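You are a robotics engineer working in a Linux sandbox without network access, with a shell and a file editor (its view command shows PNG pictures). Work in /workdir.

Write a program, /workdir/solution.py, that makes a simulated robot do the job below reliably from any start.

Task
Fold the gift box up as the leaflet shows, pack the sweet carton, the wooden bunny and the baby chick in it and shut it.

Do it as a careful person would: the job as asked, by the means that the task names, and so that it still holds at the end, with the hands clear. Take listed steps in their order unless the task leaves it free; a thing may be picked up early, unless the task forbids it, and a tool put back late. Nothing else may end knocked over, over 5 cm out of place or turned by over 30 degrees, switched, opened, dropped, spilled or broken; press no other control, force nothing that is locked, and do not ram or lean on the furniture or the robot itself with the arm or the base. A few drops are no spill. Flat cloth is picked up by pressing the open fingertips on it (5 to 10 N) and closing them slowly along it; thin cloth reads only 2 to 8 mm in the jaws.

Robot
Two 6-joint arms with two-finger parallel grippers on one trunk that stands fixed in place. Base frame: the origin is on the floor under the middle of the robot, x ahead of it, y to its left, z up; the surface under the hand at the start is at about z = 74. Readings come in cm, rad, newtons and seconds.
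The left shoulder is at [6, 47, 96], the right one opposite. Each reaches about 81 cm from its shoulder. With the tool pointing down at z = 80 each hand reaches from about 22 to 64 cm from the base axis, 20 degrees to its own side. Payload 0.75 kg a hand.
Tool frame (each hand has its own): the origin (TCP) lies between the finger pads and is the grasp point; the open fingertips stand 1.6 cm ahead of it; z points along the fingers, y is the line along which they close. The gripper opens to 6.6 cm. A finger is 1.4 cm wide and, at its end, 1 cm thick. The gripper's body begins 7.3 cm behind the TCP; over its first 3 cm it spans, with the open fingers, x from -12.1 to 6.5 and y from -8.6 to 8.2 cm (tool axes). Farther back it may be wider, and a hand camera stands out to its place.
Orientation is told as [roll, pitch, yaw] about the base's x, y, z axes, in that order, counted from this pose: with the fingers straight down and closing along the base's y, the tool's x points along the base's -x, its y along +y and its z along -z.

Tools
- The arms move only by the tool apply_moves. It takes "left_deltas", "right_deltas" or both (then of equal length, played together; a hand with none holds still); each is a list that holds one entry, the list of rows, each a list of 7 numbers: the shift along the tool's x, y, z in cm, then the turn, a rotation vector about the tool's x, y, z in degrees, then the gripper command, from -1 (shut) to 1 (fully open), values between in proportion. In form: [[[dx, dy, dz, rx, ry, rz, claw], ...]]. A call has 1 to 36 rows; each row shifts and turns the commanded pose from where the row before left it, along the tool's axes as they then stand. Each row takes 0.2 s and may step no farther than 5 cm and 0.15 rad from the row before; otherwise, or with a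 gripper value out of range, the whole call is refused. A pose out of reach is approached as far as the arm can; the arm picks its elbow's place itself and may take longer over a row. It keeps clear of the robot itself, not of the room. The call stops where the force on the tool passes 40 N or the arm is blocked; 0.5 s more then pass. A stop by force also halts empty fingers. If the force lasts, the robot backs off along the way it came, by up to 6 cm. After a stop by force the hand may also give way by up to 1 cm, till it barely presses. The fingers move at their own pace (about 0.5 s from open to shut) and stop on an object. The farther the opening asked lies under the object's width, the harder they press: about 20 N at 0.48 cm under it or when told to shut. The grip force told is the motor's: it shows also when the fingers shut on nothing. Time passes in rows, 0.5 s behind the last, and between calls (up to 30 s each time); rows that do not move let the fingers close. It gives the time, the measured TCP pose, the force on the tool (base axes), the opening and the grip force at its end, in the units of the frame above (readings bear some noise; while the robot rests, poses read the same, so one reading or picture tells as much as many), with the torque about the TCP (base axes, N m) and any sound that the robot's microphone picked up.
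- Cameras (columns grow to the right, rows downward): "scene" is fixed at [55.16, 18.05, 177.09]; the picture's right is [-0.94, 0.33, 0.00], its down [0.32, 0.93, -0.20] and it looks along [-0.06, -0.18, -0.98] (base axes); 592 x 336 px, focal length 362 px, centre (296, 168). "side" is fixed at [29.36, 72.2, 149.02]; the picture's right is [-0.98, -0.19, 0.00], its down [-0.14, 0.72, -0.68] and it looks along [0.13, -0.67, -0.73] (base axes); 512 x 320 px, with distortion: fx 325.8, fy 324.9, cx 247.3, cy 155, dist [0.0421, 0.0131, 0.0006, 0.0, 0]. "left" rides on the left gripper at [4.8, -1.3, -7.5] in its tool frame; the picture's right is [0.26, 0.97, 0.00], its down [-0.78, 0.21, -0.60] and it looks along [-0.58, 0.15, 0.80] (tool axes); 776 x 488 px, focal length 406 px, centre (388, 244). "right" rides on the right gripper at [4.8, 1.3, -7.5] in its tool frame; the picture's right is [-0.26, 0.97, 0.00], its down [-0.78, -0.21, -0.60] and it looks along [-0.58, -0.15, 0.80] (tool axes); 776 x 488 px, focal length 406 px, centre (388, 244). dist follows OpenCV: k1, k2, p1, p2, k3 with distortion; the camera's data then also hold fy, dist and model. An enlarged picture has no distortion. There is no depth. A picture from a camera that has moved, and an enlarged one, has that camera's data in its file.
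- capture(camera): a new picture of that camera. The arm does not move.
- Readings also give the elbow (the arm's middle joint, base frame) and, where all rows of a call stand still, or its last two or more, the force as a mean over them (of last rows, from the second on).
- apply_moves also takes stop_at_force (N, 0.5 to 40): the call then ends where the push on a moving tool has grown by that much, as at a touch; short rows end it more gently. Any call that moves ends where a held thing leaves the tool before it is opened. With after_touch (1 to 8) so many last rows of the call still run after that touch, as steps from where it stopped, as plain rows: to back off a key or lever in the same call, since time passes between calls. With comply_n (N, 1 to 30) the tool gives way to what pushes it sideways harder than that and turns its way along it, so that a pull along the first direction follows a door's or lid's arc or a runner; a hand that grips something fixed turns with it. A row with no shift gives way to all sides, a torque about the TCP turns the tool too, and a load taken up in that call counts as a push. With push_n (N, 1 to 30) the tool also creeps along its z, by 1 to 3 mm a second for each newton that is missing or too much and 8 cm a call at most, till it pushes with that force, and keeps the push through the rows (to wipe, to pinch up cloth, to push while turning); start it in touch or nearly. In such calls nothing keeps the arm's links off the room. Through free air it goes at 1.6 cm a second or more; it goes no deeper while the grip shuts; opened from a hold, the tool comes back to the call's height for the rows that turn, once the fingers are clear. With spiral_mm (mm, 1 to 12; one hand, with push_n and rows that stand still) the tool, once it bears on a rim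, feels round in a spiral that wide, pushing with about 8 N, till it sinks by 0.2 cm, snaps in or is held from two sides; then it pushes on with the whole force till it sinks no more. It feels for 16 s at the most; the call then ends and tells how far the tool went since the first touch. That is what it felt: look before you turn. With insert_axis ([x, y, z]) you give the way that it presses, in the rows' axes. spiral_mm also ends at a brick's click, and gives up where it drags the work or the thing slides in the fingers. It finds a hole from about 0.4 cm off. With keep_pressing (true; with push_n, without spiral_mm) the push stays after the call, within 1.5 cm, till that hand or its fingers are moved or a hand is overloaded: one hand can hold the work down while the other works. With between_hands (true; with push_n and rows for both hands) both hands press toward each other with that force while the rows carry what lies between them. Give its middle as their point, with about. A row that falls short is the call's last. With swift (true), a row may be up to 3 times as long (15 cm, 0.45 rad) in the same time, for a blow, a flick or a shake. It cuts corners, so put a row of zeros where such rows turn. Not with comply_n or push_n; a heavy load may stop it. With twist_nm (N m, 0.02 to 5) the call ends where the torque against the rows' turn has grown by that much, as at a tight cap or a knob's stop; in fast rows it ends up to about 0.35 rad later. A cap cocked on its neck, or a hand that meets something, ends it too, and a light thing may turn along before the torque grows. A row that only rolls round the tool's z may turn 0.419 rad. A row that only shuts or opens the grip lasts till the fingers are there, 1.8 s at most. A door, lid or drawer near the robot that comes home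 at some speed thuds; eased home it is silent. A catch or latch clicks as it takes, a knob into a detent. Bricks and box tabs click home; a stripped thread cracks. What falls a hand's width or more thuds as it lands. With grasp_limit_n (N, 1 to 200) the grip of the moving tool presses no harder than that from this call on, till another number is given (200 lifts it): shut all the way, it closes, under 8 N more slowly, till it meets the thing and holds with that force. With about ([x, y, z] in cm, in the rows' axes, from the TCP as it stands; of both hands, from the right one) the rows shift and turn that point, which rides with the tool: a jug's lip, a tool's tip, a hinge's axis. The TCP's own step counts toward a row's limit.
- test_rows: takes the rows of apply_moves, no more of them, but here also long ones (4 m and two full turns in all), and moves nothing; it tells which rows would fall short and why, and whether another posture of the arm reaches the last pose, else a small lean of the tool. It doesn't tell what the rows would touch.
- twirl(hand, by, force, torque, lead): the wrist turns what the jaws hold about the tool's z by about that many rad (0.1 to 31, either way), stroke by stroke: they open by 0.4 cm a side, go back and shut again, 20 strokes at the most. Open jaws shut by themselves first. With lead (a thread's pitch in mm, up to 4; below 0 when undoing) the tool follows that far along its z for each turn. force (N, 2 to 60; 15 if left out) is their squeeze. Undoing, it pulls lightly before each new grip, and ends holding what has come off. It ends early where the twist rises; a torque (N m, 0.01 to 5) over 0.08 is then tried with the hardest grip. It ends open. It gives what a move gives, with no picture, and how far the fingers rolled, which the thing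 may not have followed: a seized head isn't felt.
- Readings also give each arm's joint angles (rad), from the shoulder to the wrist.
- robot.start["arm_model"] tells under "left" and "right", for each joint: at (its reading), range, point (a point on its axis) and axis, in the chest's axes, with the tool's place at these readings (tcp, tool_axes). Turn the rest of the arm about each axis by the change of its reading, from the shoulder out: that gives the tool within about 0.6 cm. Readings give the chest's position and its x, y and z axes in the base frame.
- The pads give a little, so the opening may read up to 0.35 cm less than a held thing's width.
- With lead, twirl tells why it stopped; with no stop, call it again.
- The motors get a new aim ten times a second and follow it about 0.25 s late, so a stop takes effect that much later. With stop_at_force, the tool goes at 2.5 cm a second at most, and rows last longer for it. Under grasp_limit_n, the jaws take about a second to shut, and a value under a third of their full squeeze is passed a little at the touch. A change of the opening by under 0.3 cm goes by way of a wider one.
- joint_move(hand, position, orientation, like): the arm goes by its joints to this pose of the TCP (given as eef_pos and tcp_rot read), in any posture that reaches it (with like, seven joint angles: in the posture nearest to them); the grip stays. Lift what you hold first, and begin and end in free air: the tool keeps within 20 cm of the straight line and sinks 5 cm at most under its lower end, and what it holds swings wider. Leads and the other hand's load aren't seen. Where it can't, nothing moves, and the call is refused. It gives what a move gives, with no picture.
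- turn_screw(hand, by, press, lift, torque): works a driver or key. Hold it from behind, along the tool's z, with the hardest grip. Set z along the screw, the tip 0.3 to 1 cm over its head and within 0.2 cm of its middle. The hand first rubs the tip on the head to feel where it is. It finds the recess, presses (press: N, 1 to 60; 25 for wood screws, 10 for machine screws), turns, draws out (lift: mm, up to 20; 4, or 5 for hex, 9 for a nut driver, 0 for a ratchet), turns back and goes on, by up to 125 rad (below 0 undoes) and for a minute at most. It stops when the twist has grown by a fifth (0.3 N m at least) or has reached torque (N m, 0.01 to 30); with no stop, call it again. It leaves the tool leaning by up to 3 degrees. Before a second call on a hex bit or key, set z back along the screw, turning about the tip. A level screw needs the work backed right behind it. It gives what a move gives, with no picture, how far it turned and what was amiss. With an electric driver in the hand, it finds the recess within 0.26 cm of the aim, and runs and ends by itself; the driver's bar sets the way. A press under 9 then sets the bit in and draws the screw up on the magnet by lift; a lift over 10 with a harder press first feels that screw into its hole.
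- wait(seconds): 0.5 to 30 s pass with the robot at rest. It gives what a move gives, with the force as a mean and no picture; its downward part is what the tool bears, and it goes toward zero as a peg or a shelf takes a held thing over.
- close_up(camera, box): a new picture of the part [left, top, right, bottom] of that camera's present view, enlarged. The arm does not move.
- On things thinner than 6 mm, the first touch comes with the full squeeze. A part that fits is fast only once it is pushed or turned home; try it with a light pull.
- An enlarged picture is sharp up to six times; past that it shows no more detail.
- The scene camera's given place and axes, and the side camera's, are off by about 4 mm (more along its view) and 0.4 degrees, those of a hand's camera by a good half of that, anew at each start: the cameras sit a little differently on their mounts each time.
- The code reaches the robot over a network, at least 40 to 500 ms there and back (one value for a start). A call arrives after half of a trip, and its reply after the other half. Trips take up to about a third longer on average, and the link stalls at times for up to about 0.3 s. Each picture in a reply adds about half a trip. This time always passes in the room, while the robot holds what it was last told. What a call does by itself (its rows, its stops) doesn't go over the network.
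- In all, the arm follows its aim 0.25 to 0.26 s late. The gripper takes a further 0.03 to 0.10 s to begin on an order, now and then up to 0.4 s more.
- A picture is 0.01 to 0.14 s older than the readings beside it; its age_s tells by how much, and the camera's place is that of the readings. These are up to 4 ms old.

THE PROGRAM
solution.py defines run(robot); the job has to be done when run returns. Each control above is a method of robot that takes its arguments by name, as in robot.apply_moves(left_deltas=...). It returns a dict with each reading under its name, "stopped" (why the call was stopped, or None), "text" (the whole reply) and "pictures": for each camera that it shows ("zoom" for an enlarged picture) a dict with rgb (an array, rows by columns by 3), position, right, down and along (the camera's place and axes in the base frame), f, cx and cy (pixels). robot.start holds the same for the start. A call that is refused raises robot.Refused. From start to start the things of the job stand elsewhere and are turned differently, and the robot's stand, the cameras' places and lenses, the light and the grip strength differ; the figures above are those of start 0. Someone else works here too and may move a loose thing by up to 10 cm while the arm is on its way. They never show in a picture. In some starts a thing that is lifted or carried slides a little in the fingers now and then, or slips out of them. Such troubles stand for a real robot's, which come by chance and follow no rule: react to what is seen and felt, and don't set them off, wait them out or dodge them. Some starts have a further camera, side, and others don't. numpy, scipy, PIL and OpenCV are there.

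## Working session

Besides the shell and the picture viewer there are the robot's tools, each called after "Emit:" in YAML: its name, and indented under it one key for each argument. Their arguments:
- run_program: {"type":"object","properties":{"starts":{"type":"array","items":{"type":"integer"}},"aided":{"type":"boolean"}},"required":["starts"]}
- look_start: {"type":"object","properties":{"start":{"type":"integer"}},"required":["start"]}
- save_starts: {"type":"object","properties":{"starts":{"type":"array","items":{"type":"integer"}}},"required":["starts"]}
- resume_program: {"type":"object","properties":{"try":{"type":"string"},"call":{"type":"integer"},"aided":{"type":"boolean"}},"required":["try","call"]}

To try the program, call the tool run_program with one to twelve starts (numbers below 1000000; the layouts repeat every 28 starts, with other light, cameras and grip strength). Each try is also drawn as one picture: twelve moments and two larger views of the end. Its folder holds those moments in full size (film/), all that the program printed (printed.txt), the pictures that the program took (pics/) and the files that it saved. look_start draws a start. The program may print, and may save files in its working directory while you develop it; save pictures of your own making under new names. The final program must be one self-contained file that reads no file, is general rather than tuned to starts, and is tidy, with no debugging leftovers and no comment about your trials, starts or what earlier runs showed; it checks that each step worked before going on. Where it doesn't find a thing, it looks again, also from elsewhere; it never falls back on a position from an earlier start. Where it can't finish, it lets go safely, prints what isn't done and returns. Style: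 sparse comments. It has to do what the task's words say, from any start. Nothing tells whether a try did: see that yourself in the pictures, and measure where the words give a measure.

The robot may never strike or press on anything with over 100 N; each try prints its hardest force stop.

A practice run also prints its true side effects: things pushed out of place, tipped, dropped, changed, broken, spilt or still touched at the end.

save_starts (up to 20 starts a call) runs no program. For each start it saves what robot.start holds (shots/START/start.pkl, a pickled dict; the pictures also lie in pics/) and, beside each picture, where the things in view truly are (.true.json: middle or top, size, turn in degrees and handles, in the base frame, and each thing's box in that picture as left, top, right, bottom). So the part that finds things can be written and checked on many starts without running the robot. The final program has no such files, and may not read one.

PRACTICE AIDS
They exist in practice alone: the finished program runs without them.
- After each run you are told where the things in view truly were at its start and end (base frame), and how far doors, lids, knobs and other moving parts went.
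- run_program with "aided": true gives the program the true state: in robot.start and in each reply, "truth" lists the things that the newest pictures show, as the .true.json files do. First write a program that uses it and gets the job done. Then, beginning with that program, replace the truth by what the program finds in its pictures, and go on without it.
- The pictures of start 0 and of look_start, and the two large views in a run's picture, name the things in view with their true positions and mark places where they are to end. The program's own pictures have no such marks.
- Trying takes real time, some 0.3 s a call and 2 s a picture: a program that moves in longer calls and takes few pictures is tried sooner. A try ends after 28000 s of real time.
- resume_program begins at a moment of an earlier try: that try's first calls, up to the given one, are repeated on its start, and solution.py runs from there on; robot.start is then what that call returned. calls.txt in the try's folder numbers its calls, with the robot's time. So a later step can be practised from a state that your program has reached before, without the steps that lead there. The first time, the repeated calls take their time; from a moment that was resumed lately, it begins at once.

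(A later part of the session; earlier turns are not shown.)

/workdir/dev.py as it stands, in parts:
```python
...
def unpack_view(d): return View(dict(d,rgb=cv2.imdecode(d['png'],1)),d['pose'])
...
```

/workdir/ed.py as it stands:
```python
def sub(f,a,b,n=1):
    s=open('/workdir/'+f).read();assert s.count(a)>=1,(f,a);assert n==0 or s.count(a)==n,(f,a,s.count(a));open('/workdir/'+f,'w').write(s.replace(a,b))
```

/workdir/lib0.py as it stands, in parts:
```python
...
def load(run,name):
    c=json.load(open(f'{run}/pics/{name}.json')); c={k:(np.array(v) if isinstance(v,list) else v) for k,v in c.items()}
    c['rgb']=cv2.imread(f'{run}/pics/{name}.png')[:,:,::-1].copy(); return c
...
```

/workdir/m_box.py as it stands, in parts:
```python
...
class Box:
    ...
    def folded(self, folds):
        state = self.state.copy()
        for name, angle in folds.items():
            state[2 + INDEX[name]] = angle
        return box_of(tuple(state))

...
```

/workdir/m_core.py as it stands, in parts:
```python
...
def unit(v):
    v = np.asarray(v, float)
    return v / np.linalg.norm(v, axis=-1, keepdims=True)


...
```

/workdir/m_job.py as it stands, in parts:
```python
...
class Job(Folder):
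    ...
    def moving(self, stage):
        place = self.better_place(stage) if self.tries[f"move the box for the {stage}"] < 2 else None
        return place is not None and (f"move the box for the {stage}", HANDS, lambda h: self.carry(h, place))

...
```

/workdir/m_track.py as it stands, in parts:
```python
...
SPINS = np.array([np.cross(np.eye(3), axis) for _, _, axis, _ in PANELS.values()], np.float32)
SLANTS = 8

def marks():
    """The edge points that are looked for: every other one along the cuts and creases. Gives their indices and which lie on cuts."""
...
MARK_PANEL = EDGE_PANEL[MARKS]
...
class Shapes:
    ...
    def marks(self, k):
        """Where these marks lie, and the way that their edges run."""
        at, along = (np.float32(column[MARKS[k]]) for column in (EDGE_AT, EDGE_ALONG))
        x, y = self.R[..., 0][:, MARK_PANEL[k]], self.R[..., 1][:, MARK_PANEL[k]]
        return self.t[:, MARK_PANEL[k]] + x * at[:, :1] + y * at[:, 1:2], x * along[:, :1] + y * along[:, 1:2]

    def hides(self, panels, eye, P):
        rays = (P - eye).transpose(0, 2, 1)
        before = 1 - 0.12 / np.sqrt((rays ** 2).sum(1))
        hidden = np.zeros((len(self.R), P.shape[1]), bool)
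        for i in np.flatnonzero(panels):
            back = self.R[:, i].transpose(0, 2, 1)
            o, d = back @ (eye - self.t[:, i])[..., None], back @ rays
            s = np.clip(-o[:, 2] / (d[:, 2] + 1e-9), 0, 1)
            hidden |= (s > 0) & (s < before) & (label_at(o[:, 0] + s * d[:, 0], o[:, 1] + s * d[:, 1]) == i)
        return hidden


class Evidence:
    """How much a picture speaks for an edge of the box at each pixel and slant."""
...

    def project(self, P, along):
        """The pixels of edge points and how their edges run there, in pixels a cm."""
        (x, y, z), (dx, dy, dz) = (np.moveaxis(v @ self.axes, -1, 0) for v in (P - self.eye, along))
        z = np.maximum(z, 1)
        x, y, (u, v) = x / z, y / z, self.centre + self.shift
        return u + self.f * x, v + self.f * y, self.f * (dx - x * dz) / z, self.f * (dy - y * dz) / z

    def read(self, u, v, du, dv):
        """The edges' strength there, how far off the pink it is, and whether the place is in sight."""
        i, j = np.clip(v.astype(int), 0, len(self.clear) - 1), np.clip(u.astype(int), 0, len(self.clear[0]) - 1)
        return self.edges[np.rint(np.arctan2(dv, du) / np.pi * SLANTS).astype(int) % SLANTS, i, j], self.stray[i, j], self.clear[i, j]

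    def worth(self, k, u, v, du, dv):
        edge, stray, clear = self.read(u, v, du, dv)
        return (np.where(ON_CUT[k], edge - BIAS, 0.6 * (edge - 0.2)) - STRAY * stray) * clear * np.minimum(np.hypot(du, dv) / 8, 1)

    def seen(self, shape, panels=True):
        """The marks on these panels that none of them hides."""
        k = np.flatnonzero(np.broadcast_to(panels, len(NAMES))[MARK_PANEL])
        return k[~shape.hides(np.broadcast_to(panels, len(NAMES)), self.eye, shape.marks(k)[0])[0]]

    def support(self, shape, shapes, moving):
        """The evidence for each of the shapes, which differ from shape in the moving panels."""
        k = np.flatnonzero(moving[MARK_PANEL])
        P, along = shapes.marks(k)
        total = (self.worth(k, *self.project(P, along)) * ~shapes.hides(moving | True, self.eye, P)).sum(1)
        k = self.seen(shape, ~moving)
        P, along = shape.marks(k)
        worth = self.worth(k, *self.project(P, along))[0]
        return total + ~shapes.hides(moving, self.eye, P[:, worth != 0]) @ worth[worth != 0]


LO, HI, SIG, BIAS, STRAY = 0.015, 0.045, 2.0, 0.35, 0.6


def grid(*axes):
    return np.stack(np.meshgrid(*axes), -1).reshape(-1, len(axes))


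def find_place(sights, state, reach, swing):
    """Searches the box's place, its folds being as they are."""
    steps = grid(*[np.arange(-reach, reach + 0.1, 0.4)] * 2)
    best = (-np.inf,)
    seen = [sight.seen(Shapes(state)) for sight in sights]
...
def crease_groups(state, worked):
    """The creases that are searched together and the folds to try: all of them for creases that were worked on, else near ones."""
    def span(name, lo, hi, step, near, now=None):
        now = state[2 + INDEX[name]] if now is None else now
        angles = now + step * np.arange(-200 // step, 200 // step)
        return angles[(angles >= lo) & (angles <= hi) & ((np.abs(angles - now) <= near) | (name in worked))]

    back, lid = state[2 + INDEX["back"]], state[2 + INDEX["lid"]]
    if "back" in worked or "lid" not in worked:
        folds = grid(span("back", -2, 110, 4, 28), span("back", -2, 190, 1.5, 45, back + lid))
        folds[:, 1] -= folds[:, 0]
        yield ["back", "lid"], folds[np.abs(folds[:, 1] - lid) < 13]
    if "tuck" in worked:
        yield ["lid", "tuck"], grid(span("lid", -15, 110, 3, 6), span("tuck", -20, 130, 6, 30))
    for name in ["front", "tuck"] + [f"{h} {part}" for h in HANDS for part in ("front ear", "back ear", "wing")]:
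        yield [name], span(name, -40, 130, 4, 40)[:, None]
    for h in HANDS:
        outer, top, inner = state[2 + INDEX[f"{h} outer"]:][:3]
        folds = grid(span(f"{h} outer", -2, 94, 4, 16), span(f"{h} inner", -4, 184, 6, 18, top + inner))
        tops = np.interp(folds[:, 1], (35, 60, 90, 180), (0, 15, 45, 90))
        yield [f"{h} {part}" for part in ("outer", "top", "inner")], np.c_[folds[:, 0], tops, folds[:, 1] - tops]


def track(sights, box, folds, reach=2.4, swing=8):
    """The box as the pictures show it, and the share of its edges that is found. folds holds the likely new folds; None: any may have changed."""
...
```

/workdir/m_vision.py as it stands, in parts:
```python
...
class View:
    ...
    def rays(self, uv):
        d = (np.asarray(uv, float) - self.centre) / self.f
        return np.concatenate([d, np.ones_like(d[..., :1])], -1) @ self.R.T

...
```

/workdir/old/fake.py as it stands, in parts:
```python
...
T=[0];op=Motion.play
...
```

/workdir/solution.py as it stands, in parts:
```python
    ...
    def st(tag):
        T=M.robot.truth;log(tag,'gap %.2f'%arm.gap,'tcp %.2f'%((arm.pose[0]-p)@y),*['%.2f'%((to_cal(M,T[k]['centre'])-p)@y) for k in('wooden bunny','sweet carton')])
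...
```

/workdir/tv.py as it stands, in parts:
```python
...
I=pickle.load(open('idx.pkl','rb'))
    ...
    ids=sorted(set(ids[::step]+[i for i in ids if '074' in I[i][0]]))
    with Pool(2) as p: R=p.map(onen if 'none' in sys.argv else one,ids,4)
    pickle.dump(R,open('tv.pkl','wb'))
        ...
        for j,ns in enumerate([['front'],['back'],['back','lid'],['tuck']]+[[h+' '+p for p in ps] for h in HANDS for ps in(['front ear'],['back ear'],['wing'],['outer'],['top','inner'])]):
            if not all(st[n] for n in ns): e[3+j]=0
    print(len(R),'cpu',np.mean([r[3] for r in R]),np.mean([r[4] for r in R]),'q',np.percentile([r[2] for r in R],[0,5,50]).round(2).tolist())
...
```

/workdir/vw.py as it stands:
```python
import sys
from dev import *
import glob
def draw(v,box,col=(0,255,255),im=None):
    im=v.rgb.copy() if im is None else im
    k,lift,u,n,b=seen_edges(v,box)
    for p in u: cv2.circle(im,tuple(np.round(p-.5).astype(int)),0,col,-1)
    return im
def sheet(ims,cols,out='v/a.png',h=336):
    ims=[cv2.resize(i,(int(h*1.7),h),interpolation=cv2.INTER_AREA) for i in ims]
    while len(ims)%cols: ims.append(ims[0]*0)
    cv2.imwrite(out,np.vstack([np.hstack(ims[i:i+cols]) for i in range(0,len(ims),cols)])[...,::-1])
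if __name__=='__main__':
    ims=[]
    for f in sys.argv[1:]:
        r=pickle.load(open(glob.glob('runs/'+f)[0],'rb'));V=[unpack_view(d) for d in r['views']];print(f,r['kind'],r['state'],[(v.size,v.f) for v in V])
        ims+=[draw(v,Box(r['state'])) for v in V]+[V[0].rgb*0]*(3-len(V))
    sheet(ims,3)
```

View /workdir/v/a.png

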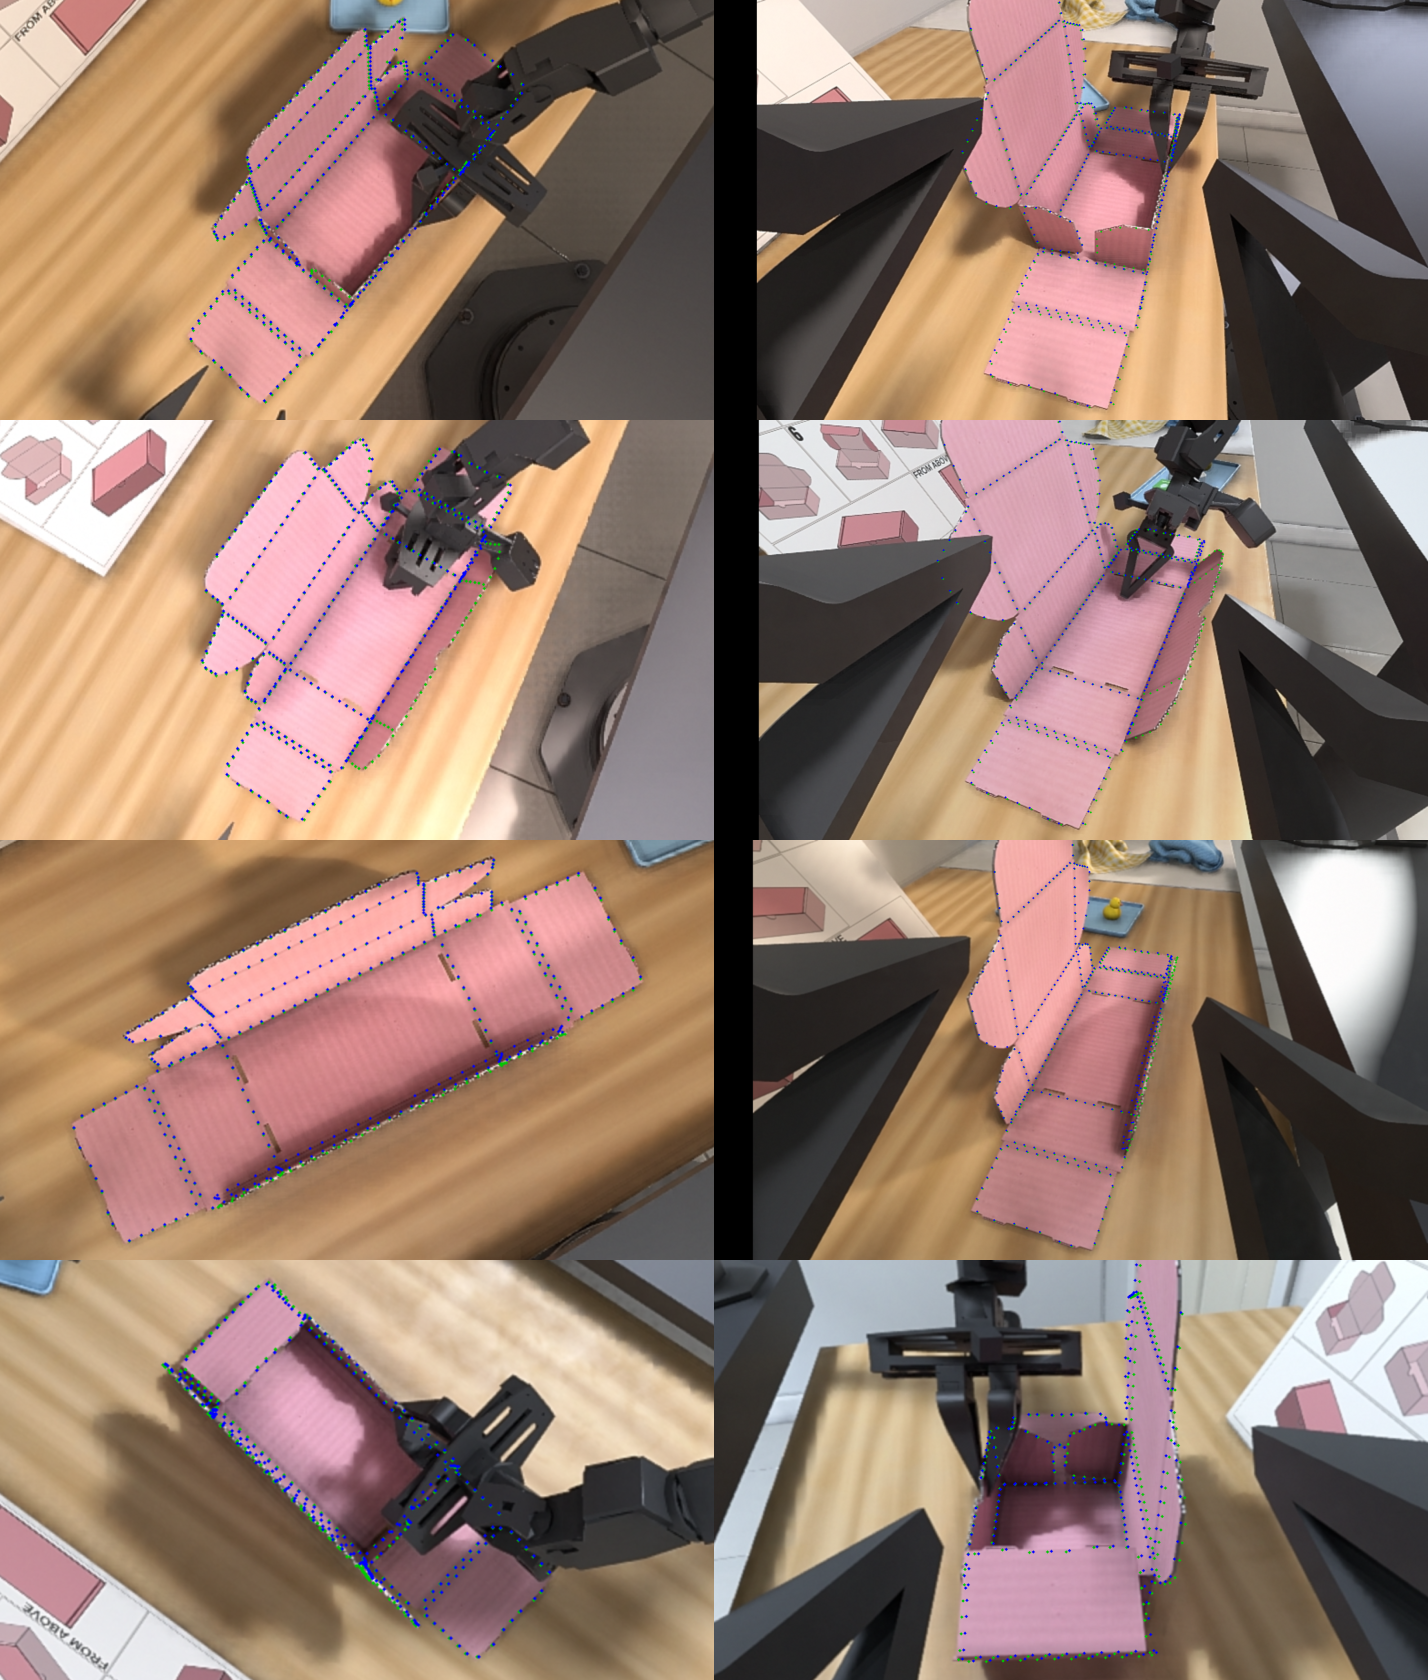

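```bash
cd /workdir && python - <<'E'
from ed import sub
f='m_track.py'
sub(f,'''    def hides(self''','''    def facing(self, eye, k):
        """Less than 1 for marks on a panel that is seen edge-on: its edges then run together."""
        middles = self.t + (self.R @ MIDDLES[:, :, None])[..., 0]
        return np.minimum(FACE + 3 * np.abs((unit(middles - eye) * self.R[..., 2]).sum(2)), 1)[:, MARK_PANEL[k]]

    def hides(self''')
sub(f,'SLANTS = 8','MIDDLES = np.array([(*np.mean(outline, 0), 0) for *_, outline in PANELS.values()], np.float32)\nSLANTS = 8')
sub(f,'''
    def project(self, P, along):''','''        spots = np.argwhere(cv2.erode(view.pink, np.ones((7, 7)))[::9, ::9])[:, ::-1] * 9 + 0.5
        self.pink = np.float32(view.p + 300 * view.rays(spots))[None]

    def project(self, P, along):''')
sub(f,'''        total = (self.worth(k, *self.project(P, along)) * ~shapes.hides(moving | True, self.eye, P)).sum(1)
''','''        total = (self.worth(k, *self.project(P, along)) * shapes.facing(self.eye, k) * ~shapes.hides(moving | True, self.eye, P)).sum(1)
        total += SPOT * shapes.hides(moving, self.eye, self.pink[:, ~shape.hides(~moving, self.eye, self.pink)[0]]).sum(1)
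''')
sub(f,'''        worth = self.worth(k, *self.project(P, along))[0]
''','''        worth = (self.worth(k, *self.project(P, along)) * shape.facing(self.eye, k))[0]
''')
sub(f,'LO, HI, SIG, BIAS, STRAY = 0.015, 0.045, 2.0, 0.35, 0.6','LO, HI, SIG, BIAS, STRAY, FACE, SPOT = 0.015, 0.045, 2.0, 0.35, 0.6, 0.2, 0.3')
sub(f,'span("back", -2, 110, 4, 28)','span("back", -2, 126, 4, 28)')
sub('tv.py',"            if not all(st[n] for n in ns): e[3+j]=0","            if not all(st[n] for n in ns) or ('ear' in ns[0] and Box(I[r[0]][4])[ns[0].split()[0]+' outer']>80): e[3+j]=0")
E
time N=16 python tv.py 4 none; time python tv.py 3
```

```text
202 cpu 0.23431034062871303 0.8435125994009897 q [0.66, 0.76, 0.88]
med  x -0.00 y -0.00 yaw 0.12 Fr 0.90 Ba 0.56 Tot -0.01 Tu 0.00 LFE 0.00 LBE 0.00 LW 0.00 LO 1.16 LV 0.00 RFE 0.00 RBE 0.12 RW 0.00 RO 0.02 RV 0.00
p90  x 0.11 y 0.09 yaw 0.76 Fr 1.93 Ba 1.27 Tot 0.62 Tu 0.35 LFE 1.92 LBE 1.48 LW 0.78 LO 2.85 LV 2.58 RFE 3.36 RBE 1.93 RW 1.09 RO 2.07 RV 2.56
shift [0.1 0.3] [1. 3.]
bad 28
958 074_33_0345 RO,RT,RI q0.74  RV 72.0/179.3
974 074_33_0521  q0.72  RV 124.9/179.3
972 074_33_0497  q0.74  RV 125.2/179.3
868 068_47_0109  q0.66 TILT Fr 25.6/0.1 LFE 13.4/0.0 RFE 14.3/0.0
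985 074_33_0612 Li,Tu q0.83  Tu 98.7/86.4 RW 98.1/140.0
649 068_24_0295  q0.84  Fr 101.5/83.8 LFE 6.2/-0.9
930 068_50_0222  q0.84  Fr 106.0/89.9
587 068_15_0243  q0.83  Fr 106.4/90.4
836 068_4_0223  q0.84  Fr 105.8/90.1
984 074_33_0599 Li,Tu q0.76  Fr 102.9/88.7
435 067_50_0185 Fr q0.80  Fr 91.5/77.8
976 074_33_0532  q0.73  RW -10.0/0.0 RV 156.7/179.3
970 074_33_0478  q0.75  RV 157.9/179.3
173 066_22_0214  q0.81  Fr 100.7/88.6 LFE 1.2/-8.8
743 068_30_0283  q0.78  Fr 95.0/83.9 LFE 7.4/-0.9
968 074_33_0454 LO,LT,LI q0.79  LV 165.5/180.2
262 cpu 0.21974212129007623 0.3625630134351146 q [0.29, 0.8, 0.88]
med  x 0.00 y -0.01 yaw 0.09 Fr 0.77 Ba 0.55 Tot -0.02 Tu 0.00 LFE 0.00 LBE 0.00 LW 0.00 LO 0.58 LV 0.00 RFE 0.00 RBE 0.07 RW 0.00 RO 0.23 RV 0.00
p90  x 0.11 y 0.10 yaw 0.71 Fr 1.77 Ba 1.22 Tot 0.50 Tu 0.28 LFE 0.94 LBE 0.72 LW 0.58 LO 1.20 LV 0.93 RFE 1.06 RBE 0.96 RW 0.77 RO 1.01 RV 1.09
shift [0.1 0.3] [1.1 3. ]
bad 15
439 067_50_0206  q0.29 TILT x 43.9/46.7 yaw -9.7/0.2 Fr 59.8/52.9
296 067_21_0124  q0.67 TILT x 34.3/34.6 Fr 27.3/0.1 LFE 11.1/-0.0 RFE 19.2/0.0
866 068_47_0099  q0.64 TILT Fr 25.8/0.1 RFE 7.4/0.0
213 066_5_0237 LBE q0.78  Fr 113.7/89.7
985 074_33_0612 Li,Tu q0.81  RW 98.1/140.0
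341 067_3_0263 LBE q0.80  Fr 110.9/89.8
651 068_24_0305  q0.84  Fr 106.7/90.5
930 068_50_0222  q0.84  Fr 105.9/89.9
834 068_4_0213  q0.82  Fr 97.4/81.5
984 074_33_0599 Li,Tu q0.77  Fr 102.4/88.7
173 066_22_0214  q0.81  Fr 100.7/88.6 LFE 0.5/-8.8
885 068_47_0237  q0.85  Fr 96.9/89.7
400 067_47_0214  q0.84  Fr 88.7/82.9
93 066_19_0262 LBE q0.87  Fr 93.9/89.2
520 068_0_0459  q0.83  x 39.5/39.2
real	1m52.986s
user	3m35.498s
sys	0m4.279s

real	1m19.484s
user	2m30.987s
sys	0m3.594s
```

```bash
cd /workdir && python - <<'E'
from ed import sub
f='m_track.py'
s=open(f).read()
a=s.index('        k = np.flatnonzero(moving[MARK_PANEL])\n        P, along = shapes.marks(k)');b=s.index('LO, HI, SIG')
s=s[:a]+'''        k = self.seen(shape, ~moving)
        P, along = shape.marks(k)
        u, v, du, dv = self.project(P, along)
        total = ~shapes.hides(moving, self.eye, P) @ self.worth(k, u, v, du, dv)[0]
        # an edge in the picture that a standing panel accounts for speaks for no other
        strokes = np.int32([[u + s * du, v + s * dv] for s in (-0.45, 0.45)])[:, :, 0].transpose(2, 0, 1)
        taken = cv2.polylines(np.zeros(self.clear.shape, np.uint8), list(np.ascontiguousarray(strokes)), False, 1, 4)
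        k = np.flatnonzero(moving[MARK_PANEL])
        P, along = shapes.marks(k)
        u, v, du, dv = self.project(P, along)
        worth = self.worth(k, u, v, du, dv)
        worth = np.minimum(worth, worth * shapes.facing(self.eye, k) * (1 - TAKE * taken[self.pixel(u, v)]))
        total += (worth * ~shapes.hides(moving | True, self.eye, P)).sum(1)
        return total + SPOT * shapes.hides(moving, self.eye, self.pink[:, ~shape.hides(~moving, self.eye, self.pink)[0]]).sum(1)


'''+s[b:]
open(f,'w').write(s)
sub(f,'''        i, j = np.clip(v.astype(int), 0, len(self.clear) - 1), np.clip(u.astype(int), 0, len(self.clear[0]) - 1)
''','''        i, j = self.pixel(u, v)
''')
sub(f,'''    def read(self''','''    def pixel(self, u, v):
        return np.clip(v.astype(int), 0, len(self.clear) - 1), np.clip(u.astype(int), 0, len(self.clear[0]) - 1)

    def read(self''')
sub(f,'FACE + 3 *','FACE + 5 *')
sub(f,'FACE, SPOT = 0.015, 0.045, 2.0, 0.35, 0.6, 0.2, 0.3','FACE, SPOT, TAKE = 0.015, 0.045, 2.0, 0.35, 0.6, 0.5, 0.3, 0.8')
sub('tv.py',"    with Pool(2)","    if os.environ.get('IDS'): ids=[int(a) for a in os.environ['IDS'].split()]\n    with Pool(2)")
E
export IDS="838 165 958 974 972 649 930 587 836 984 435 976 970 173 743 968 213 341 651 834 885 400 93 711 714 557 613 445 926 985"
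time N=16 python tv.py 4 none; time python tv.py 3
```

```text
30 cpu 0.22114350123333332 0.8867558481666665 q [0.73, 0.74, 0.84]
med  x 0.02 y -0.02 yaw 0.16 Fr 0.80 Ba 0.83 Tot -0.14 Tu 0.00 LFE 1.08 LBE 0.00 LW 0.00 LO 0.00 LV 0.00 RFE 0.00 RBE 0.36 RW 0.00 RO 0.00 RV 0.00
p90  x 0.14 y 0.09 yaw 0.68 Fr 9.23 Ba 1.39 Tot 0.63 Tu 1.80 LFE 7.51 LBE 1.29 LW 0.81 LO 3.32 LV 4.98 RFE 2.46 RBE 1.50 RW 1.14 RO 3.05 RV 5.27
shift [0.1 0.2] [0.9 3.3]
bad 15
985 074_33_0612 Li,Tu q0.82  Tot 178.2/182.3 Tu 99.4/86.4 LO 85.1/89.5 RW 93.0/140.0
649 068_24_0295  q0.85  Fr 94.5/83.8 LFE 11.5/-0.9
926 068_50_0200 Fr q0.84  Fr 89.6/79.7
435 067_50_0185 Fr q0.82  Fr 87.6/77.8
834 068_4_0213  q0.85  Fr 90.7/81.5
968 074_33_0454 LO,LT,LI q0.79  LV 165.9/180.2
885 068_47_0237  q0.83  Fr 97.0/89.7
400 067_47_0214  q0.84  LFE 11.4/-1.0
613 068_21_0117 Ba,Li q0.90  RBE 10.8/-0.6
958 074_33_0345 RO,RT,RI q0.84  RV 169.6/179.3
974 074_33_0521  q0.73  RO 84.4/89.5
972 074_33_0497  q0.76  RO 84.6/89.5
976 074_33_0532  q0.75  RV 171.6/179.3
930 068_50_0222  q0.85  LFE 7.6/0.1
743 068_30_0283  q0.84  LFE 6.6/-0.9
30 cpu 0.2116297853666666 0.3265633633333335 q [0.67, 0.73, 0.84]
med  x 0.04 y -0.02 yaw 0.17 Fr 0.75 Ba 0.75 Tot -0.11 Tu 0.00 LFE 0.00 LBE 0.00 LW 0.00 LO 0.00 LV 0.00 RFE 0.00 RBE 0.00 RW 0.02 RO 0.00 RV 0.00
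p90  x 0.16 y 0.09 yaw 0.72 Fr 3.89 Ba 1.79 Tot 0.75 Tu 1.67 LFE 6.00 LBE 0.62 LW 0.33 LO 1.58 LV 1.54 RFE 1.66 RBE 0.70 RW 0.91 RO 1.17 RV 5.36
shift [0.1 0.2] [0.9 3.2]
bad 6
557 068_13_0408  q0.75  RV 61.6/107.8
985 074_33_0612 Li,Tu q0.83  Tu 97.5/86.4 RW 93.8/140.0
649 068_24_0295  q0.86  Fr 94.2/83.8
926 068_50_0200 Fr q0.84  Fr 89.6/79.7
834 068_4_0213  q0.85  Fr 90.3/81.5
930 068_50_0222  q0.85  LFE 7.2/0.1
real	0m18.405s
user	0m33.144s
sys	0m0.827s

real	0m9.308s
user	0m16.232s
sys	0m0.649s
```

```bash
cd /workdir && ls -d runs/06[678]_* runs/074* | tr '\n' ' '; echo; ls runs/*_start1/ | head -20; for d in runs/068_*; do echo "== $d"; cut -c1-150 $d/log.txt | head -12; done 2>/dev/null | head -150
```

```text
runs/066_start0 runs/066_start15 runs/066_start18 runs/066_start19 runs/066_start2 runs/066_start21 runs/066_start22 runs/066_start5 runs/067_start0 runs/067_start12 runs/067_start15 runs/067_start21 runs/067_start25 runs/067_start27 runs/067_start3 runs/067_start30 runs/067_start33 runs/067_start47 runs/067_start50 runs/067_start7 runs/068_start0 runs/068_start1 runs/068_start13 runs/068_start15 runs/068_start21 runs/068_start24 runs/068_start3 runs/068_start30 runs/068_start33 runs/068_start4 runs/068_start47 runs/068_start50 runs/074_start33 
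calls.txt
ck_182.pkl
film
film.png
lines.txt
log.txt
pics
printed.txt
solution.py
verbose.txt
== runs/068_start0
cal [37.  21.1 -6.4] [36.9 21.  -6. ] [array([ 0.3,  0.3, -0.3, -1.1, -0. ,  0.6]), array([ 0.8,  0.5, -0.5, -2.5, -0.2,  0.8])] {'carton': (array([ 5
41 82s cpu24 2m lift the back wall: l+0.6 -> box(37.0 21.2 -7) l1.1 -> Ba6
75 145s cpu26 4m lift the back wall: l0.9 -> Ba15 box(37.3 20.9 -9)
88 173s cpu26 5m raise the back wall: l+-0.3 r+-3.4 ->  l-0.0 -> Ba43 box(37.0 21.1 -8)
109 223s cpu31 7m raise the back wall: l0.8 -> Ba78
119 253s cpu32 8m move the box for the front wall: l2.7 -> box(41.9 12.0 -8)
131 288s cpu32 8m lift the front wall: l+0.9 ->  l1.2 -> Fr54 Ba77
164 338s cpu33 10m fold the back: l+1.6 ->  l1.6 -> Ba86 Li9
185 385s cpu34 11m fold the front: l1.0 -> Fr85 box(42.4 11.9 -10)
196 421s cpu36 12m move the box for the right side: l2.7 -> box(39.8 11.2 -4)
208 456s cpu37 13m fold the left back ear: l+0.6 -> Fr90 Ba81 box(39.4 11.5 -4) l0.9 -> Ba76 Li8 LBE87
228 499s cpu39 14m fold the left front ear: l0.8 -> LFE87
== runs/068_start1

END the flat box is not to be seen
182 410s cpu81
== runs/068_start13
cal [33.5 16.3 14.2] [33.5 16.  14. ] [array([-0.9, -0. ,  0.2,  0. ,  0.7,  1.5]), array([-0.5,  0.2, -0.3,  2.7, -1.3, -1.7])] {'carton': (array([ 3
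41 87s cpu22 2m lift the back wall: l+1.2 -> box(33.5 16.3 14) l1.9 -> box(33.8 16.1 11)
70 149s cpu23 4m lift the back wall: l1.9 -> box(34.2 15.8 8)
93 195s cpu24 6m lift the back wall: l1.9 -> Ba3 box(34.6 15.6 5)
115 241s cpu24 7m lift the back wall: l1.8 -> Ba14 box(35.0 15.3 2)
135 286s cpu25 8m raise the back wall: l+0.2 r+-2.0 ->  l0.3 -> Ba44
155 336s cpu29 10m raise the back wall: l0.8 -> Ba79
165 367s cpu29 10m move the box for the front wall: l2.7 -> box(41.8 12.8 -5)
177 405s cpu30 11m lift the front wall: l+0.7 -> RO2 RT3 RI3 l0.7 -> 
213 465s cpu32 13m lift the front wall: l0.9 -> Fr55 Ba77 box(42.2 12.8 -8)
234 511s cpu33 14m fold the back: l+1.3 -> RO-0 RT1 RI8 l1.9 -> Ba86 Li9 box(42.1 13.1 -7)
255 560s cpu33 15m fold the front: l1.0 -> Fr86 RT-0 RI1 carton(-6.8 -40.4 1.4 134 t0) bunny(-1.2 -34.5 1.2 44 t0) chick(4.9 -29.3 2.0 134 t0)
== runs/068_start15
cal [30.2 15.4 16.1] [30.1 15.3 16. ] [array([-0.2, -0.3,  0.4,  0.2, -0.3, -2.9]), array([-0.3,  0.2, -0. ,  1.3, -0.8,  1.1])] {'carton': (array([52
41 88s cpu21 2m lift the back wall: l+1.2 -> box(30.2 15.4 16) l1.9 -> Ba4 RW4 box(30.5 15.3 14)
70 155s cpu22 4m lift the back wall: l1.9 -> Ba14 RW1 box(30.8 15.1 12)
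84 189s cpu22 5m raise the back wall: l+0.9 ->  l0.9 -> Ba44
104 239s cpu23 7m raise the back wall: l0.8 -> Ba79
114 272s cpu24 8m move the box for the front wall: l2.7 -> box(39.7 14.9 -16)
126 313s cpu24 9m move the box for the front wall: l2.7 -> box(39.4 15.0 -16)
135 339s cpu25 9m lift the front wall: l+0.4 r+-3.5 ->  l0.6 -> Fr8 Ba77 box(39.8 14.9 -20)
169 412s cpu31 11m lift the front wall: l0.8 -> Fr57 box(40.0 14.8 -22)
190 463s cpu32 12m fold the back: l+1.0 ->  l1.1 -> Ba86 Li9
211 518s cpu33 14m fold the front: l0.9 -> Fr85 box(40.4 14.8 -22)
221 554s cpu34 15m move the box for the right side: l2.7 -> Li7 box(35.2 13.1 -4)
== runs/068_start21
cal [ 34.   17.5 -11.3] [ 33.1  17.9 -10. ] [array([ 0.7, -0.4,  0.3,  1.1, -4.1, -2.4]), array([-0.8, -0.4,  0.9, -0.2, -0.7, -2.3])] {'carton': (arr
41 83s cpu23 2m lift the back wall: l+0.8 -> box(34.0 17.6 -12) l1.1 -> Ba6 Li-2 box(34.3 17.5 -14)
73 149s cpu24 4m lift the back wall: l0.9 -> Ba15 Li-0
86 179s cpu24 5m raise the back wall: l+-0.4 r+-0.8 ->  l-0.1 -> Ba43
107 233s cpu29 7m raise the back wall: l0.9 -> Ba120 Li4 Tu2 RW-17
117 266s cpu30 8m move the box for the front wall: l0.8 -> Ba78 Li1
129 304s cpu31 9m move the box for the front wall: l2.7 -> Tu-0 box(41.1 17.1 -0)
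138 327s cpu31 9m lift the front wall: l+0.3 r+-0.0 -> RO2 RT3 RI3 l0.8 -> box(41.4 17.1 -2)
169 389s cpu36 11m lift the front wall: l0.9 -> Fr10 Ba75 box(42.2 17.0 -8)
192 436s cpu37 12m lift the front wall: l1.0 -> Fr56 box(42.5 16.8 -9)
213 481s cpu38 13m fold the back: l+1.6 -> RO-0 RT1 RI9 l1.7 -> Ba86 Li9
234 529s cpu38 15m fold the front: l1.6 [STOP 241 stopped in row 8 (right hand): the force on the tool passed its limit ]
== runs/068_start24
cal [ 37.1  12.  -23.5] [ 36.8  11.9 -24. ] [array([-1.1, -0.3,  0.4,  2.6, -0.9,  1.6]), array([ 1.2, -0.1, -0.2, -2.1, -1.6,  0.6])] {'carton': (arr
41 83s cpu22 2m lift the back wall: l+0.5 r+-9.9 -> box(37.1 12.0 -24) l0.6 -> box(37.2 11.8 -26)
74 153s cpu27 5m lift the back wall: l0.5 -> Li-2 box(37.4 11.6 -28)
96 200s cpu28 6m lift the back wall: l0.4 -> box(37.4 11.4 -30)
117 245s cpu29 8m lift the back wall: l0.3 -> Li0
143 295s cpu30 9m lift the back wall: l0.2 -> Ba13 box(37.6 11.0 -34)
166 342s cpu31 11m raise the back wall: l+-0.9 r+0.6 ->  r0.9 -> Ba45
186 392s cpu35 12m raise the back wall: r0.8 -> Ba79
196 422s cpu36 13m move the box for the front wall: l1.3 FAILED the left hand can't reach [49.7 12.3 97.3] -> 
205 441s cpu36 13m move the box for the front wall: l1.1 FAILED the left hand can't reach [49.7 12.2 97.3] -> 
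210 444s cpu36 13m lift the front wall: l+0.9 ->  l0.9 -> Fr55
240 494s cpu37 14m fold the back: l+-0.3 r+1.6 -> box(37.9 11.1 -34) r1.6 -> Ba85 Li8
== runs/068_start3
cal [ 32.    2.7 -15.1] [ 32.3   2.9 -15. ] [array([-0.3, -0.4,  0.3,  1.9,  0. , -1.2]), array([ 0.4, -0.8,  0.8, -1. , -0. , -2. ])] {'carton': (arr
41 84s cpu21 2m lift the back wall: l+0.3 r+0.8 -> box(32.0 2.7 -15) r0.8 -> box(32.3 2.8 -13)
74 146s cpu24 4m lift the back wall: r0.6 -> box(32.7 2.9 -10)
96 189s cpu25 6m lift the back wall: r0.3 -> 
119 233s cpu26 7m lift the back wall: r0.2 -> box(33.2 3.2 -7)
145 279s cpu27 8m lift the back wall: r-0.0 l+0.5 r+-0.1 ->  l0.6 -> Ba4
181 348s cpu32 10m lift the back wall: l0.4 -> Ba13 box(33.4 3.1 -9)
197 380s cpu33 11m raise the back wall: l+-0.3 r+0.3 ->  r0.3 -> Ba42 box(33.1 3.1 -9)
217 426s cpu36 12m raise the back wall: r0.8 -> Ba79
227 456s cpu37 13m move the box for the front wall: l2.7 -> box(41.7 7.0 -8)
239 490s cpu37 14m lift the front wall: l+1.0 ->  l1.1 -> Fr55
273 542s cpu38 15m fold the back: l+1.0 ->  l1.0 -> Ba86 Li9
== runs/068_start30
cal [ 27.7   2.5 -25.3] [ 28.3   2.4 -25. ] [array([ 0. , -0.5,  0.9,  0.1,  0.3, -0.7]), array([ 0.6, -0.4,  0.2, -0.5,  0.6, -1.3])] {'carton': (arr
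41 85s cpu23 2m lift the back wall: l+0.4 r+1.3 -> box(27.7 2.5 -25) r1.8 -> 
70 144s cpu26 4m lift the back wall: r1.8 -> box(28.1 2.6 -22)
90 184s cpu27 6m lift the back wall: r1.8 -> 
110 224s cpu27 7m lift the back wall: r1.8 -> box(28.4 2.7 -20)
130 264s cpu28 8m lift the back wall: r1.7 -> Ba5 box(28.7 2.8 -18)
150 304s cpu28 9m lift the back wall: r1.4 -> Ba11 Li-2 box(29.0 2.9 -16)
163 332s cpu29 10m raise the back wall: l+-1.3 r+0.8 ->  r0.8 -> Ba44 Li1
183 381s cpu34 11m raise the back wall: r0.8 -> Ba79
193 411s cpu34 12m move the box for the front wall: l2.2 -> box(41.7 7.1 -12)
205 448s cpu35 13m lift the front wall: l+1.0 ->  l1.1 -> Fr55
238 499s cpu36 14m fold the back: l+1.5 ->  l1.7 -> Ba86 Li8
== runs/068_start33
cal [35.1  7.9  3.1] [34.9  8.1  3. ] [array([-1.6, -0.5,  0.1,  4.5,  0.1, -3. ]), array([ 0.7,  0.5,  0. , -2.4, -0.7, -1.9])] {'carton': (array([ 5
41 79s cpu23 2m lift the back wall: l+1.1 -> box(35.1 7.9 3) l1.1 -> Ba6 Li-2 box(35.4 7.7 0)
72 138s cpu24 4m lift the back wall: l0.9 -> Ba16 Li-0
87 168s cpu25 5m raise the back wall: l+-0.2 r+-0.9 ->  l-0.1 -> Ba42
107 213s cpu29 6m raise the back wall: l0.9 -> Ba79 Li1
117 242s cpu30 7m move the box for the front wall: l2.7 -> box(41.9 8.3 -4)
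129 274s cpu30 8m lift the front wall: l+0.8 ->  l0.8 -> Fr55 Ba77
162 324s cpu32 9m fold the back: l+1.8 ->  l1.8 -> Ba86 Li8
183 370s cpu33 10m fold the front: l1.1 -> Fr75 Ba82 box(43.8 7.7 -11)
194 403s cpu34 11m fold the front: l0.9 -> Fr91 LFE-12 RFE-12 box(45.2 7.1 -15)
204 435s cpu35 12m move the box for the right side: l2.1 -> Li6 box(42.5 7.2 -5)
216 470s cpu35 13m fold the left back ear: l+0.9 -> Fr89 box(42.8 7.2 -5) l0.9 -> Ba75 LBE85
== runs/068_start4
cal [36.8 14.2  0.1] [36.9 14.2 -1. ] [array([-1.4,  0.1, -0.4,  3. ,  1.6,  0.5]), array([ 1.3,  0.1,  0.2, -2.6, -1.9,  0.9])] {'carton': (array([ 6
41 80s cpu23 2m lift the back wall: l+1.0 -> box(36.8 14.2 0) l1.0 -> Ba13 box(37.1 14.0 -2)
72 141s cpu24 4m raise the back wall: l+0.1 r+-2.0 ->  l-0.1 -> Ba44
92 188s cpu28 6m raise the back wall: l0.9 -> Ba79
102 218s cpu29 7m move the box for the front wall: l2.7 -> box(41.9 11.9 -8)
114 251s cpu29 7m lift the front wall: l+0.9 ->  l1.0 -> Ba77
148 304s cpu31 9m lift the front wall: l0.8 -> Fr55 box(42.2 11.9 -11)
169 341s cpu31 10m fold the back: l+1.2 ->  l1.1 -> Ba86 Li9
190 388s cpu32 11m fold the front: l1.2 -> Fr82 Ba84 box(43.3 11.5 -14)
201 422s cpu34 12m move the box for the right side: l2.7 -> Li7 box(40.5 10.1 -4)
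213 459s cpu34 12m fold the left back ear: l+0.8 -> Fr90 Ba81 box(39.9 10.4 -2) l0.9 -> Ba77 LBE86
233 502s cpu36 14m fold the left front ear: l0.8 -> LFE89
== runs/068_start47
cal [33.5 10.6 22.9] [33.7 10.3 22. ] [array([-0.8, -0.1,  0.2, -0.1,  2.1, -4.7]), array([ 1.1,  0. ,  0. , -1. , -1.7,  0.1])] {'carton': (array([ 4
41 79s cpu23 2m lift the back wall: l+1.3 -> box(33.5 10.7 23) l1.9 -> Ba4 Li-2 box(33.7 10.8 21)
72 139s cpu24 4m lift the back wall: l1.9 -> Ba12
86 167s cpu24 5m raise the back wall: l+1.0 FAILED the box has moved -> box(34.7 10.8 25 z75.2 t12)
99 186s cpu25 5m raise the back wall: l+1.1 FAILED the box has moved -> box(35.3 10.8 28 z75.2 t12)
109 195s cpu25 6m raise the back wall: l+0.9 -> box(36.0 10.9 32) l0.8 -> Ba43 Li0
127 228s cpu26 7m raise the back wall: l1.0 -> Ba79
137 257s cpu26 8m move the box for the front wall: l2.7 -> box(41.6 13.3 4)
149 290s cpu27 8m lift the front wall: l+0.5 r+0.8 ->  r0.9 -> Fr50
184 345s cpu29 10m fold the back: l+1.3 -> Ba77 l2.1 -> Ba86 Li10
204 383s cpu30 11m fold the front: l0.9 -> Fr77 Ba82 box(43.4 13.1 -0)
215 417s cpu32 12m move the box for the right side: l2.7 -> Ba84 box(36.8 13.1 -0)
== runs/068_start50
cal [38.4 10.8  7.2] [38.1 10.8  7. ] [array([ 0.1, -0.1,  0.1, -0.4, -0.6, -0.3]), array([ 0.2,  0.1,  0.2, -0.4, -1.5, -2.7])] {'carton': (array([ 4
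41 75s cpu18 2m lift the back wall: l+1.0 -> box(38.4 10.8 7) l1.0 -> Ba2
72 132s cpu19 4m lift the back wall: l0.9 -> Ba16 box(38.7 10.7 5)
94 174s cpu20 5m raise the back wall: l+-0.1 r+-3.3 ->  l0.0 -> Ba43 box(38.3 10.7 6)
114 222s cpu24 7m raise the back wall: l0.8 -> Ba79
124 251s cpu25 7m move the box for the front wall: l2.7 -> box(42.2 12.3 -1)
136 286s cpu26 8m lift the front wall: l+0.7 ->  l1.1 -> Fr55
168 341s cpu28 10m fold the back: l+1.8 -> Ba78 box(42.5 12.4 -2) l2.2 -> Ba86 Li9
189 386s cpu28 11m fold the front: l1.1 -> Fr80 box(43.7 12.1 -6)
200 420s cpu30 11m move the box for the right side: l2.7 -> Li7 box(41.9 10.2 -4)
212 456s cpu30 12m fold the left back ear: l+0.7 -> Fr90 Ba82 box(41.5 10.7 -3) l0.8 -> Ba76 LBE88
232 498s cpu32 13m fold the left front ear: l0.8 -> LFE88
```

```bash
cd /workdir && cat fake.py; cat > tc.py <<'E'
from tv import *
def conf(i):
    r=pickle.load(open(I[i][0],'rb'));S=[T.Evidence(unpack_view(d)) for d in r['views']]
    b,q=T.track(S,Box(r['prior']),{});return i,b.state,q
def moved(i):
    r=pickle.load(open(I[i][0],'rb'));S=[T.Evidence(unpack_view(d)) for d in r['views']];g=np.random.default_rng(i)
    a=g.uniform(0,7);d=g.uniform(3,10);p=r['prior'].copy();p[:3]+=[d*np.cos(a),d*np.sin(a),g.uniform(-10,10)]
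    q0=T.track(S,Box(p),r['folds'])[1];t=time.process_time()
    s=T.find_place(S[:1],Box(p).folded(r['folds'] or {}).state,12,20);t=time.process_time()-t
    b,q=T.track(S,Box(s),None);return i,b.state,q,q0,t
if __name__=='__main__':
    with Pool(2) as p:
        R=p.map(conf,[i for i,o in enumerate(I) if o[1]=='confirm'])
        E=np.array([np.abs(r[1]-I[r[0]][4])[:3] for r in R]);print(np.percentile(E,[50,90,99,100],0).round(2).tolist(),np.percentile([r[2] for r in R],[0,5,50]).round(2).tolist())
        for r,e in zip(R,E):
            if (e>[.3,.3,2]).any() or r[2]<.6: print(r[0],I[r[0]][0],e,r[2],I[r[0]][7])
        R=p.map(moved,[i for i,o in enumerate(I) if o[1]=='look'][::20])
        print([('%.2f %.2f %.2f'%(np.abs(r[1]-I[r[0]][4])[:2].max(),r[2],r[3])) for r in R],np.mean([r[4] for r in R]))
E
time python tc.py
```

```text
"""offline dry run: ideal robot and ideal folding. fake.py START..."""
import sys,os;sys.path.insert(0,'/workdir')
from dev import *
import dev,off
from lib0 import truth
dev.vlog=lambda *a,**k:None
class Fake(Job):
    T=0
    def call(s,name,**a):
        for k,v in a.items():
            if k.endswith('_deltas'):
                r=np.array(v[0]);assert len(r)<37 and np.linalg.norm(r[:,:3],axis=1).max()<5 and np.radians(np.linalg.norm(r[:,3:6],axis=1).max())<.15,r
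        s.T+=a.get('seconds',.7)+.2*max([len(v[0]) for k,v in a.items() if k.endswith('_deltas')]+[0])
        return {'stopped':None,'text':''}
    def play(s,plans,**a):
        super().play(plans,**a)
        for h in plans: s.arms[h].q=s.arms[h].q_goal.copy();s.arms[h].gap=3.3 if s.gift else .5
    gift=False
    def confirm(s): pass
    def aim(s,h,g): return np.zeros(3)
    def look(s,folds={}): s.box=s.box.folded(folds or {})
    def find_gifts(s): s.note({})
    def choose(s,work,hold=None,**k):
        r=super().choose(work,hold,**k);s.o+=' %s%.1f'%(work.h[0],r[0]);s.low=max(r[0],s.low)
        if r[0]<0 and r[0]>-2 and WHY: s.o+='['+off.explain(s,work.h,work.plan(*r[1]),hold and hold.plan(*r[2]))+']'
        return r
    def next_step(s):
        if s.o and (s.low<LOW or 'FAIL' in s.o or 'move' in s.o and 0): print('  ',s.o,s.box.state[:3] if 'move' in s.o else '',flush=True)
        t=super().next_step();s.o=t and t[0];s.low=-99;s.gift=t and 'pack' in t[0];return t
    def perform(s,*a):
        try: return super().perform(*a)
        except Failed as e: s.o+=' FAIL '+str(e);raise
WHY=True;LOW=0
for n in map(int,sys.argv[1:]):
    M=off.setup(n,True,Fake);M.room=M.things;M.o='';T=truth(n);t0=time.process_time()
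    for name,(k,d) in {'carton':('sweet carton',0),'bunny':('wooden bunny',90),'chick':('baby chick',90)}.items():
        g=find_gift(M.lens,name,M.level)
        if g is None and k in T: g=Gift(name,[*T[k]['centre'][:2],74.4],T[k]['yaw']+d)
        if g: M.gifts[name]=g
    for a in M.arms.values(): a.sent=a.fk(a.q)
    print(n,M.box.state[:3]);M.note({})
    try: M.work();print('   done',end='')
    except Stuck as e: print('   END',e,end='')
    print(' sim %d cpu %d'%(M.T,time.process_time()-t0),flush=True)
[[0.04, 0.04, 0.27], [0.1, 0.1, 0.67], [0.22, 0.17, 0.96], [1.74, 0.44, 7.01]] [0.41, 0.8, 0.88]
729 runs/068_start30/look_0168.pkl [1.7 0.4 7. ] 0.41191515 8
['0.05 0.92 0.21', '0.01 0.89 0.33', '0.08 0.91 0.20', '0.04 0.92 0.92', '0.04 0.87 0.26', '0.06 0.88 0.22', '0.05 0.87 0.87', '0.02 0.88 0.27', '0.08 0.87 0.52', '0.04 0.92 0.92', '0.16 0.84 0.25', '0.11 0.95 0.89', '0.02 0.94 0.26', '0.01 0.88 0.38', '0.04 0.93 0.14', '0.09 0.84 0.43', '0.08 0.89 0.18', '0.03 0.90 0.21', '0.09 0.94 0.20', '0.12 0.80 0.30', '0.11 0.87 0.15', '0.01 0.86 0.33', '0.06 0.87 0.87', '0.04 0.96 0.21', '0.05 0.92 0.91', '0.62 0.62 0.23', '0.01 0.85 0.35', '0.26 0.76 0.42', '0.03 0.84 0.84', '0.04 0.88 0.33', '0.06 0.90 0.27', '0.04 0.87 0.87', '0.02 0.85 0.40', '0.08 0.88 0.75', '0.10 0.90 0.90', '0.05 0.89 0.70', '0.08 0.90 0.50'] 2.358559861891894
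real	1m50.221s
user	3m13.569s
sys	0m11.438s
```

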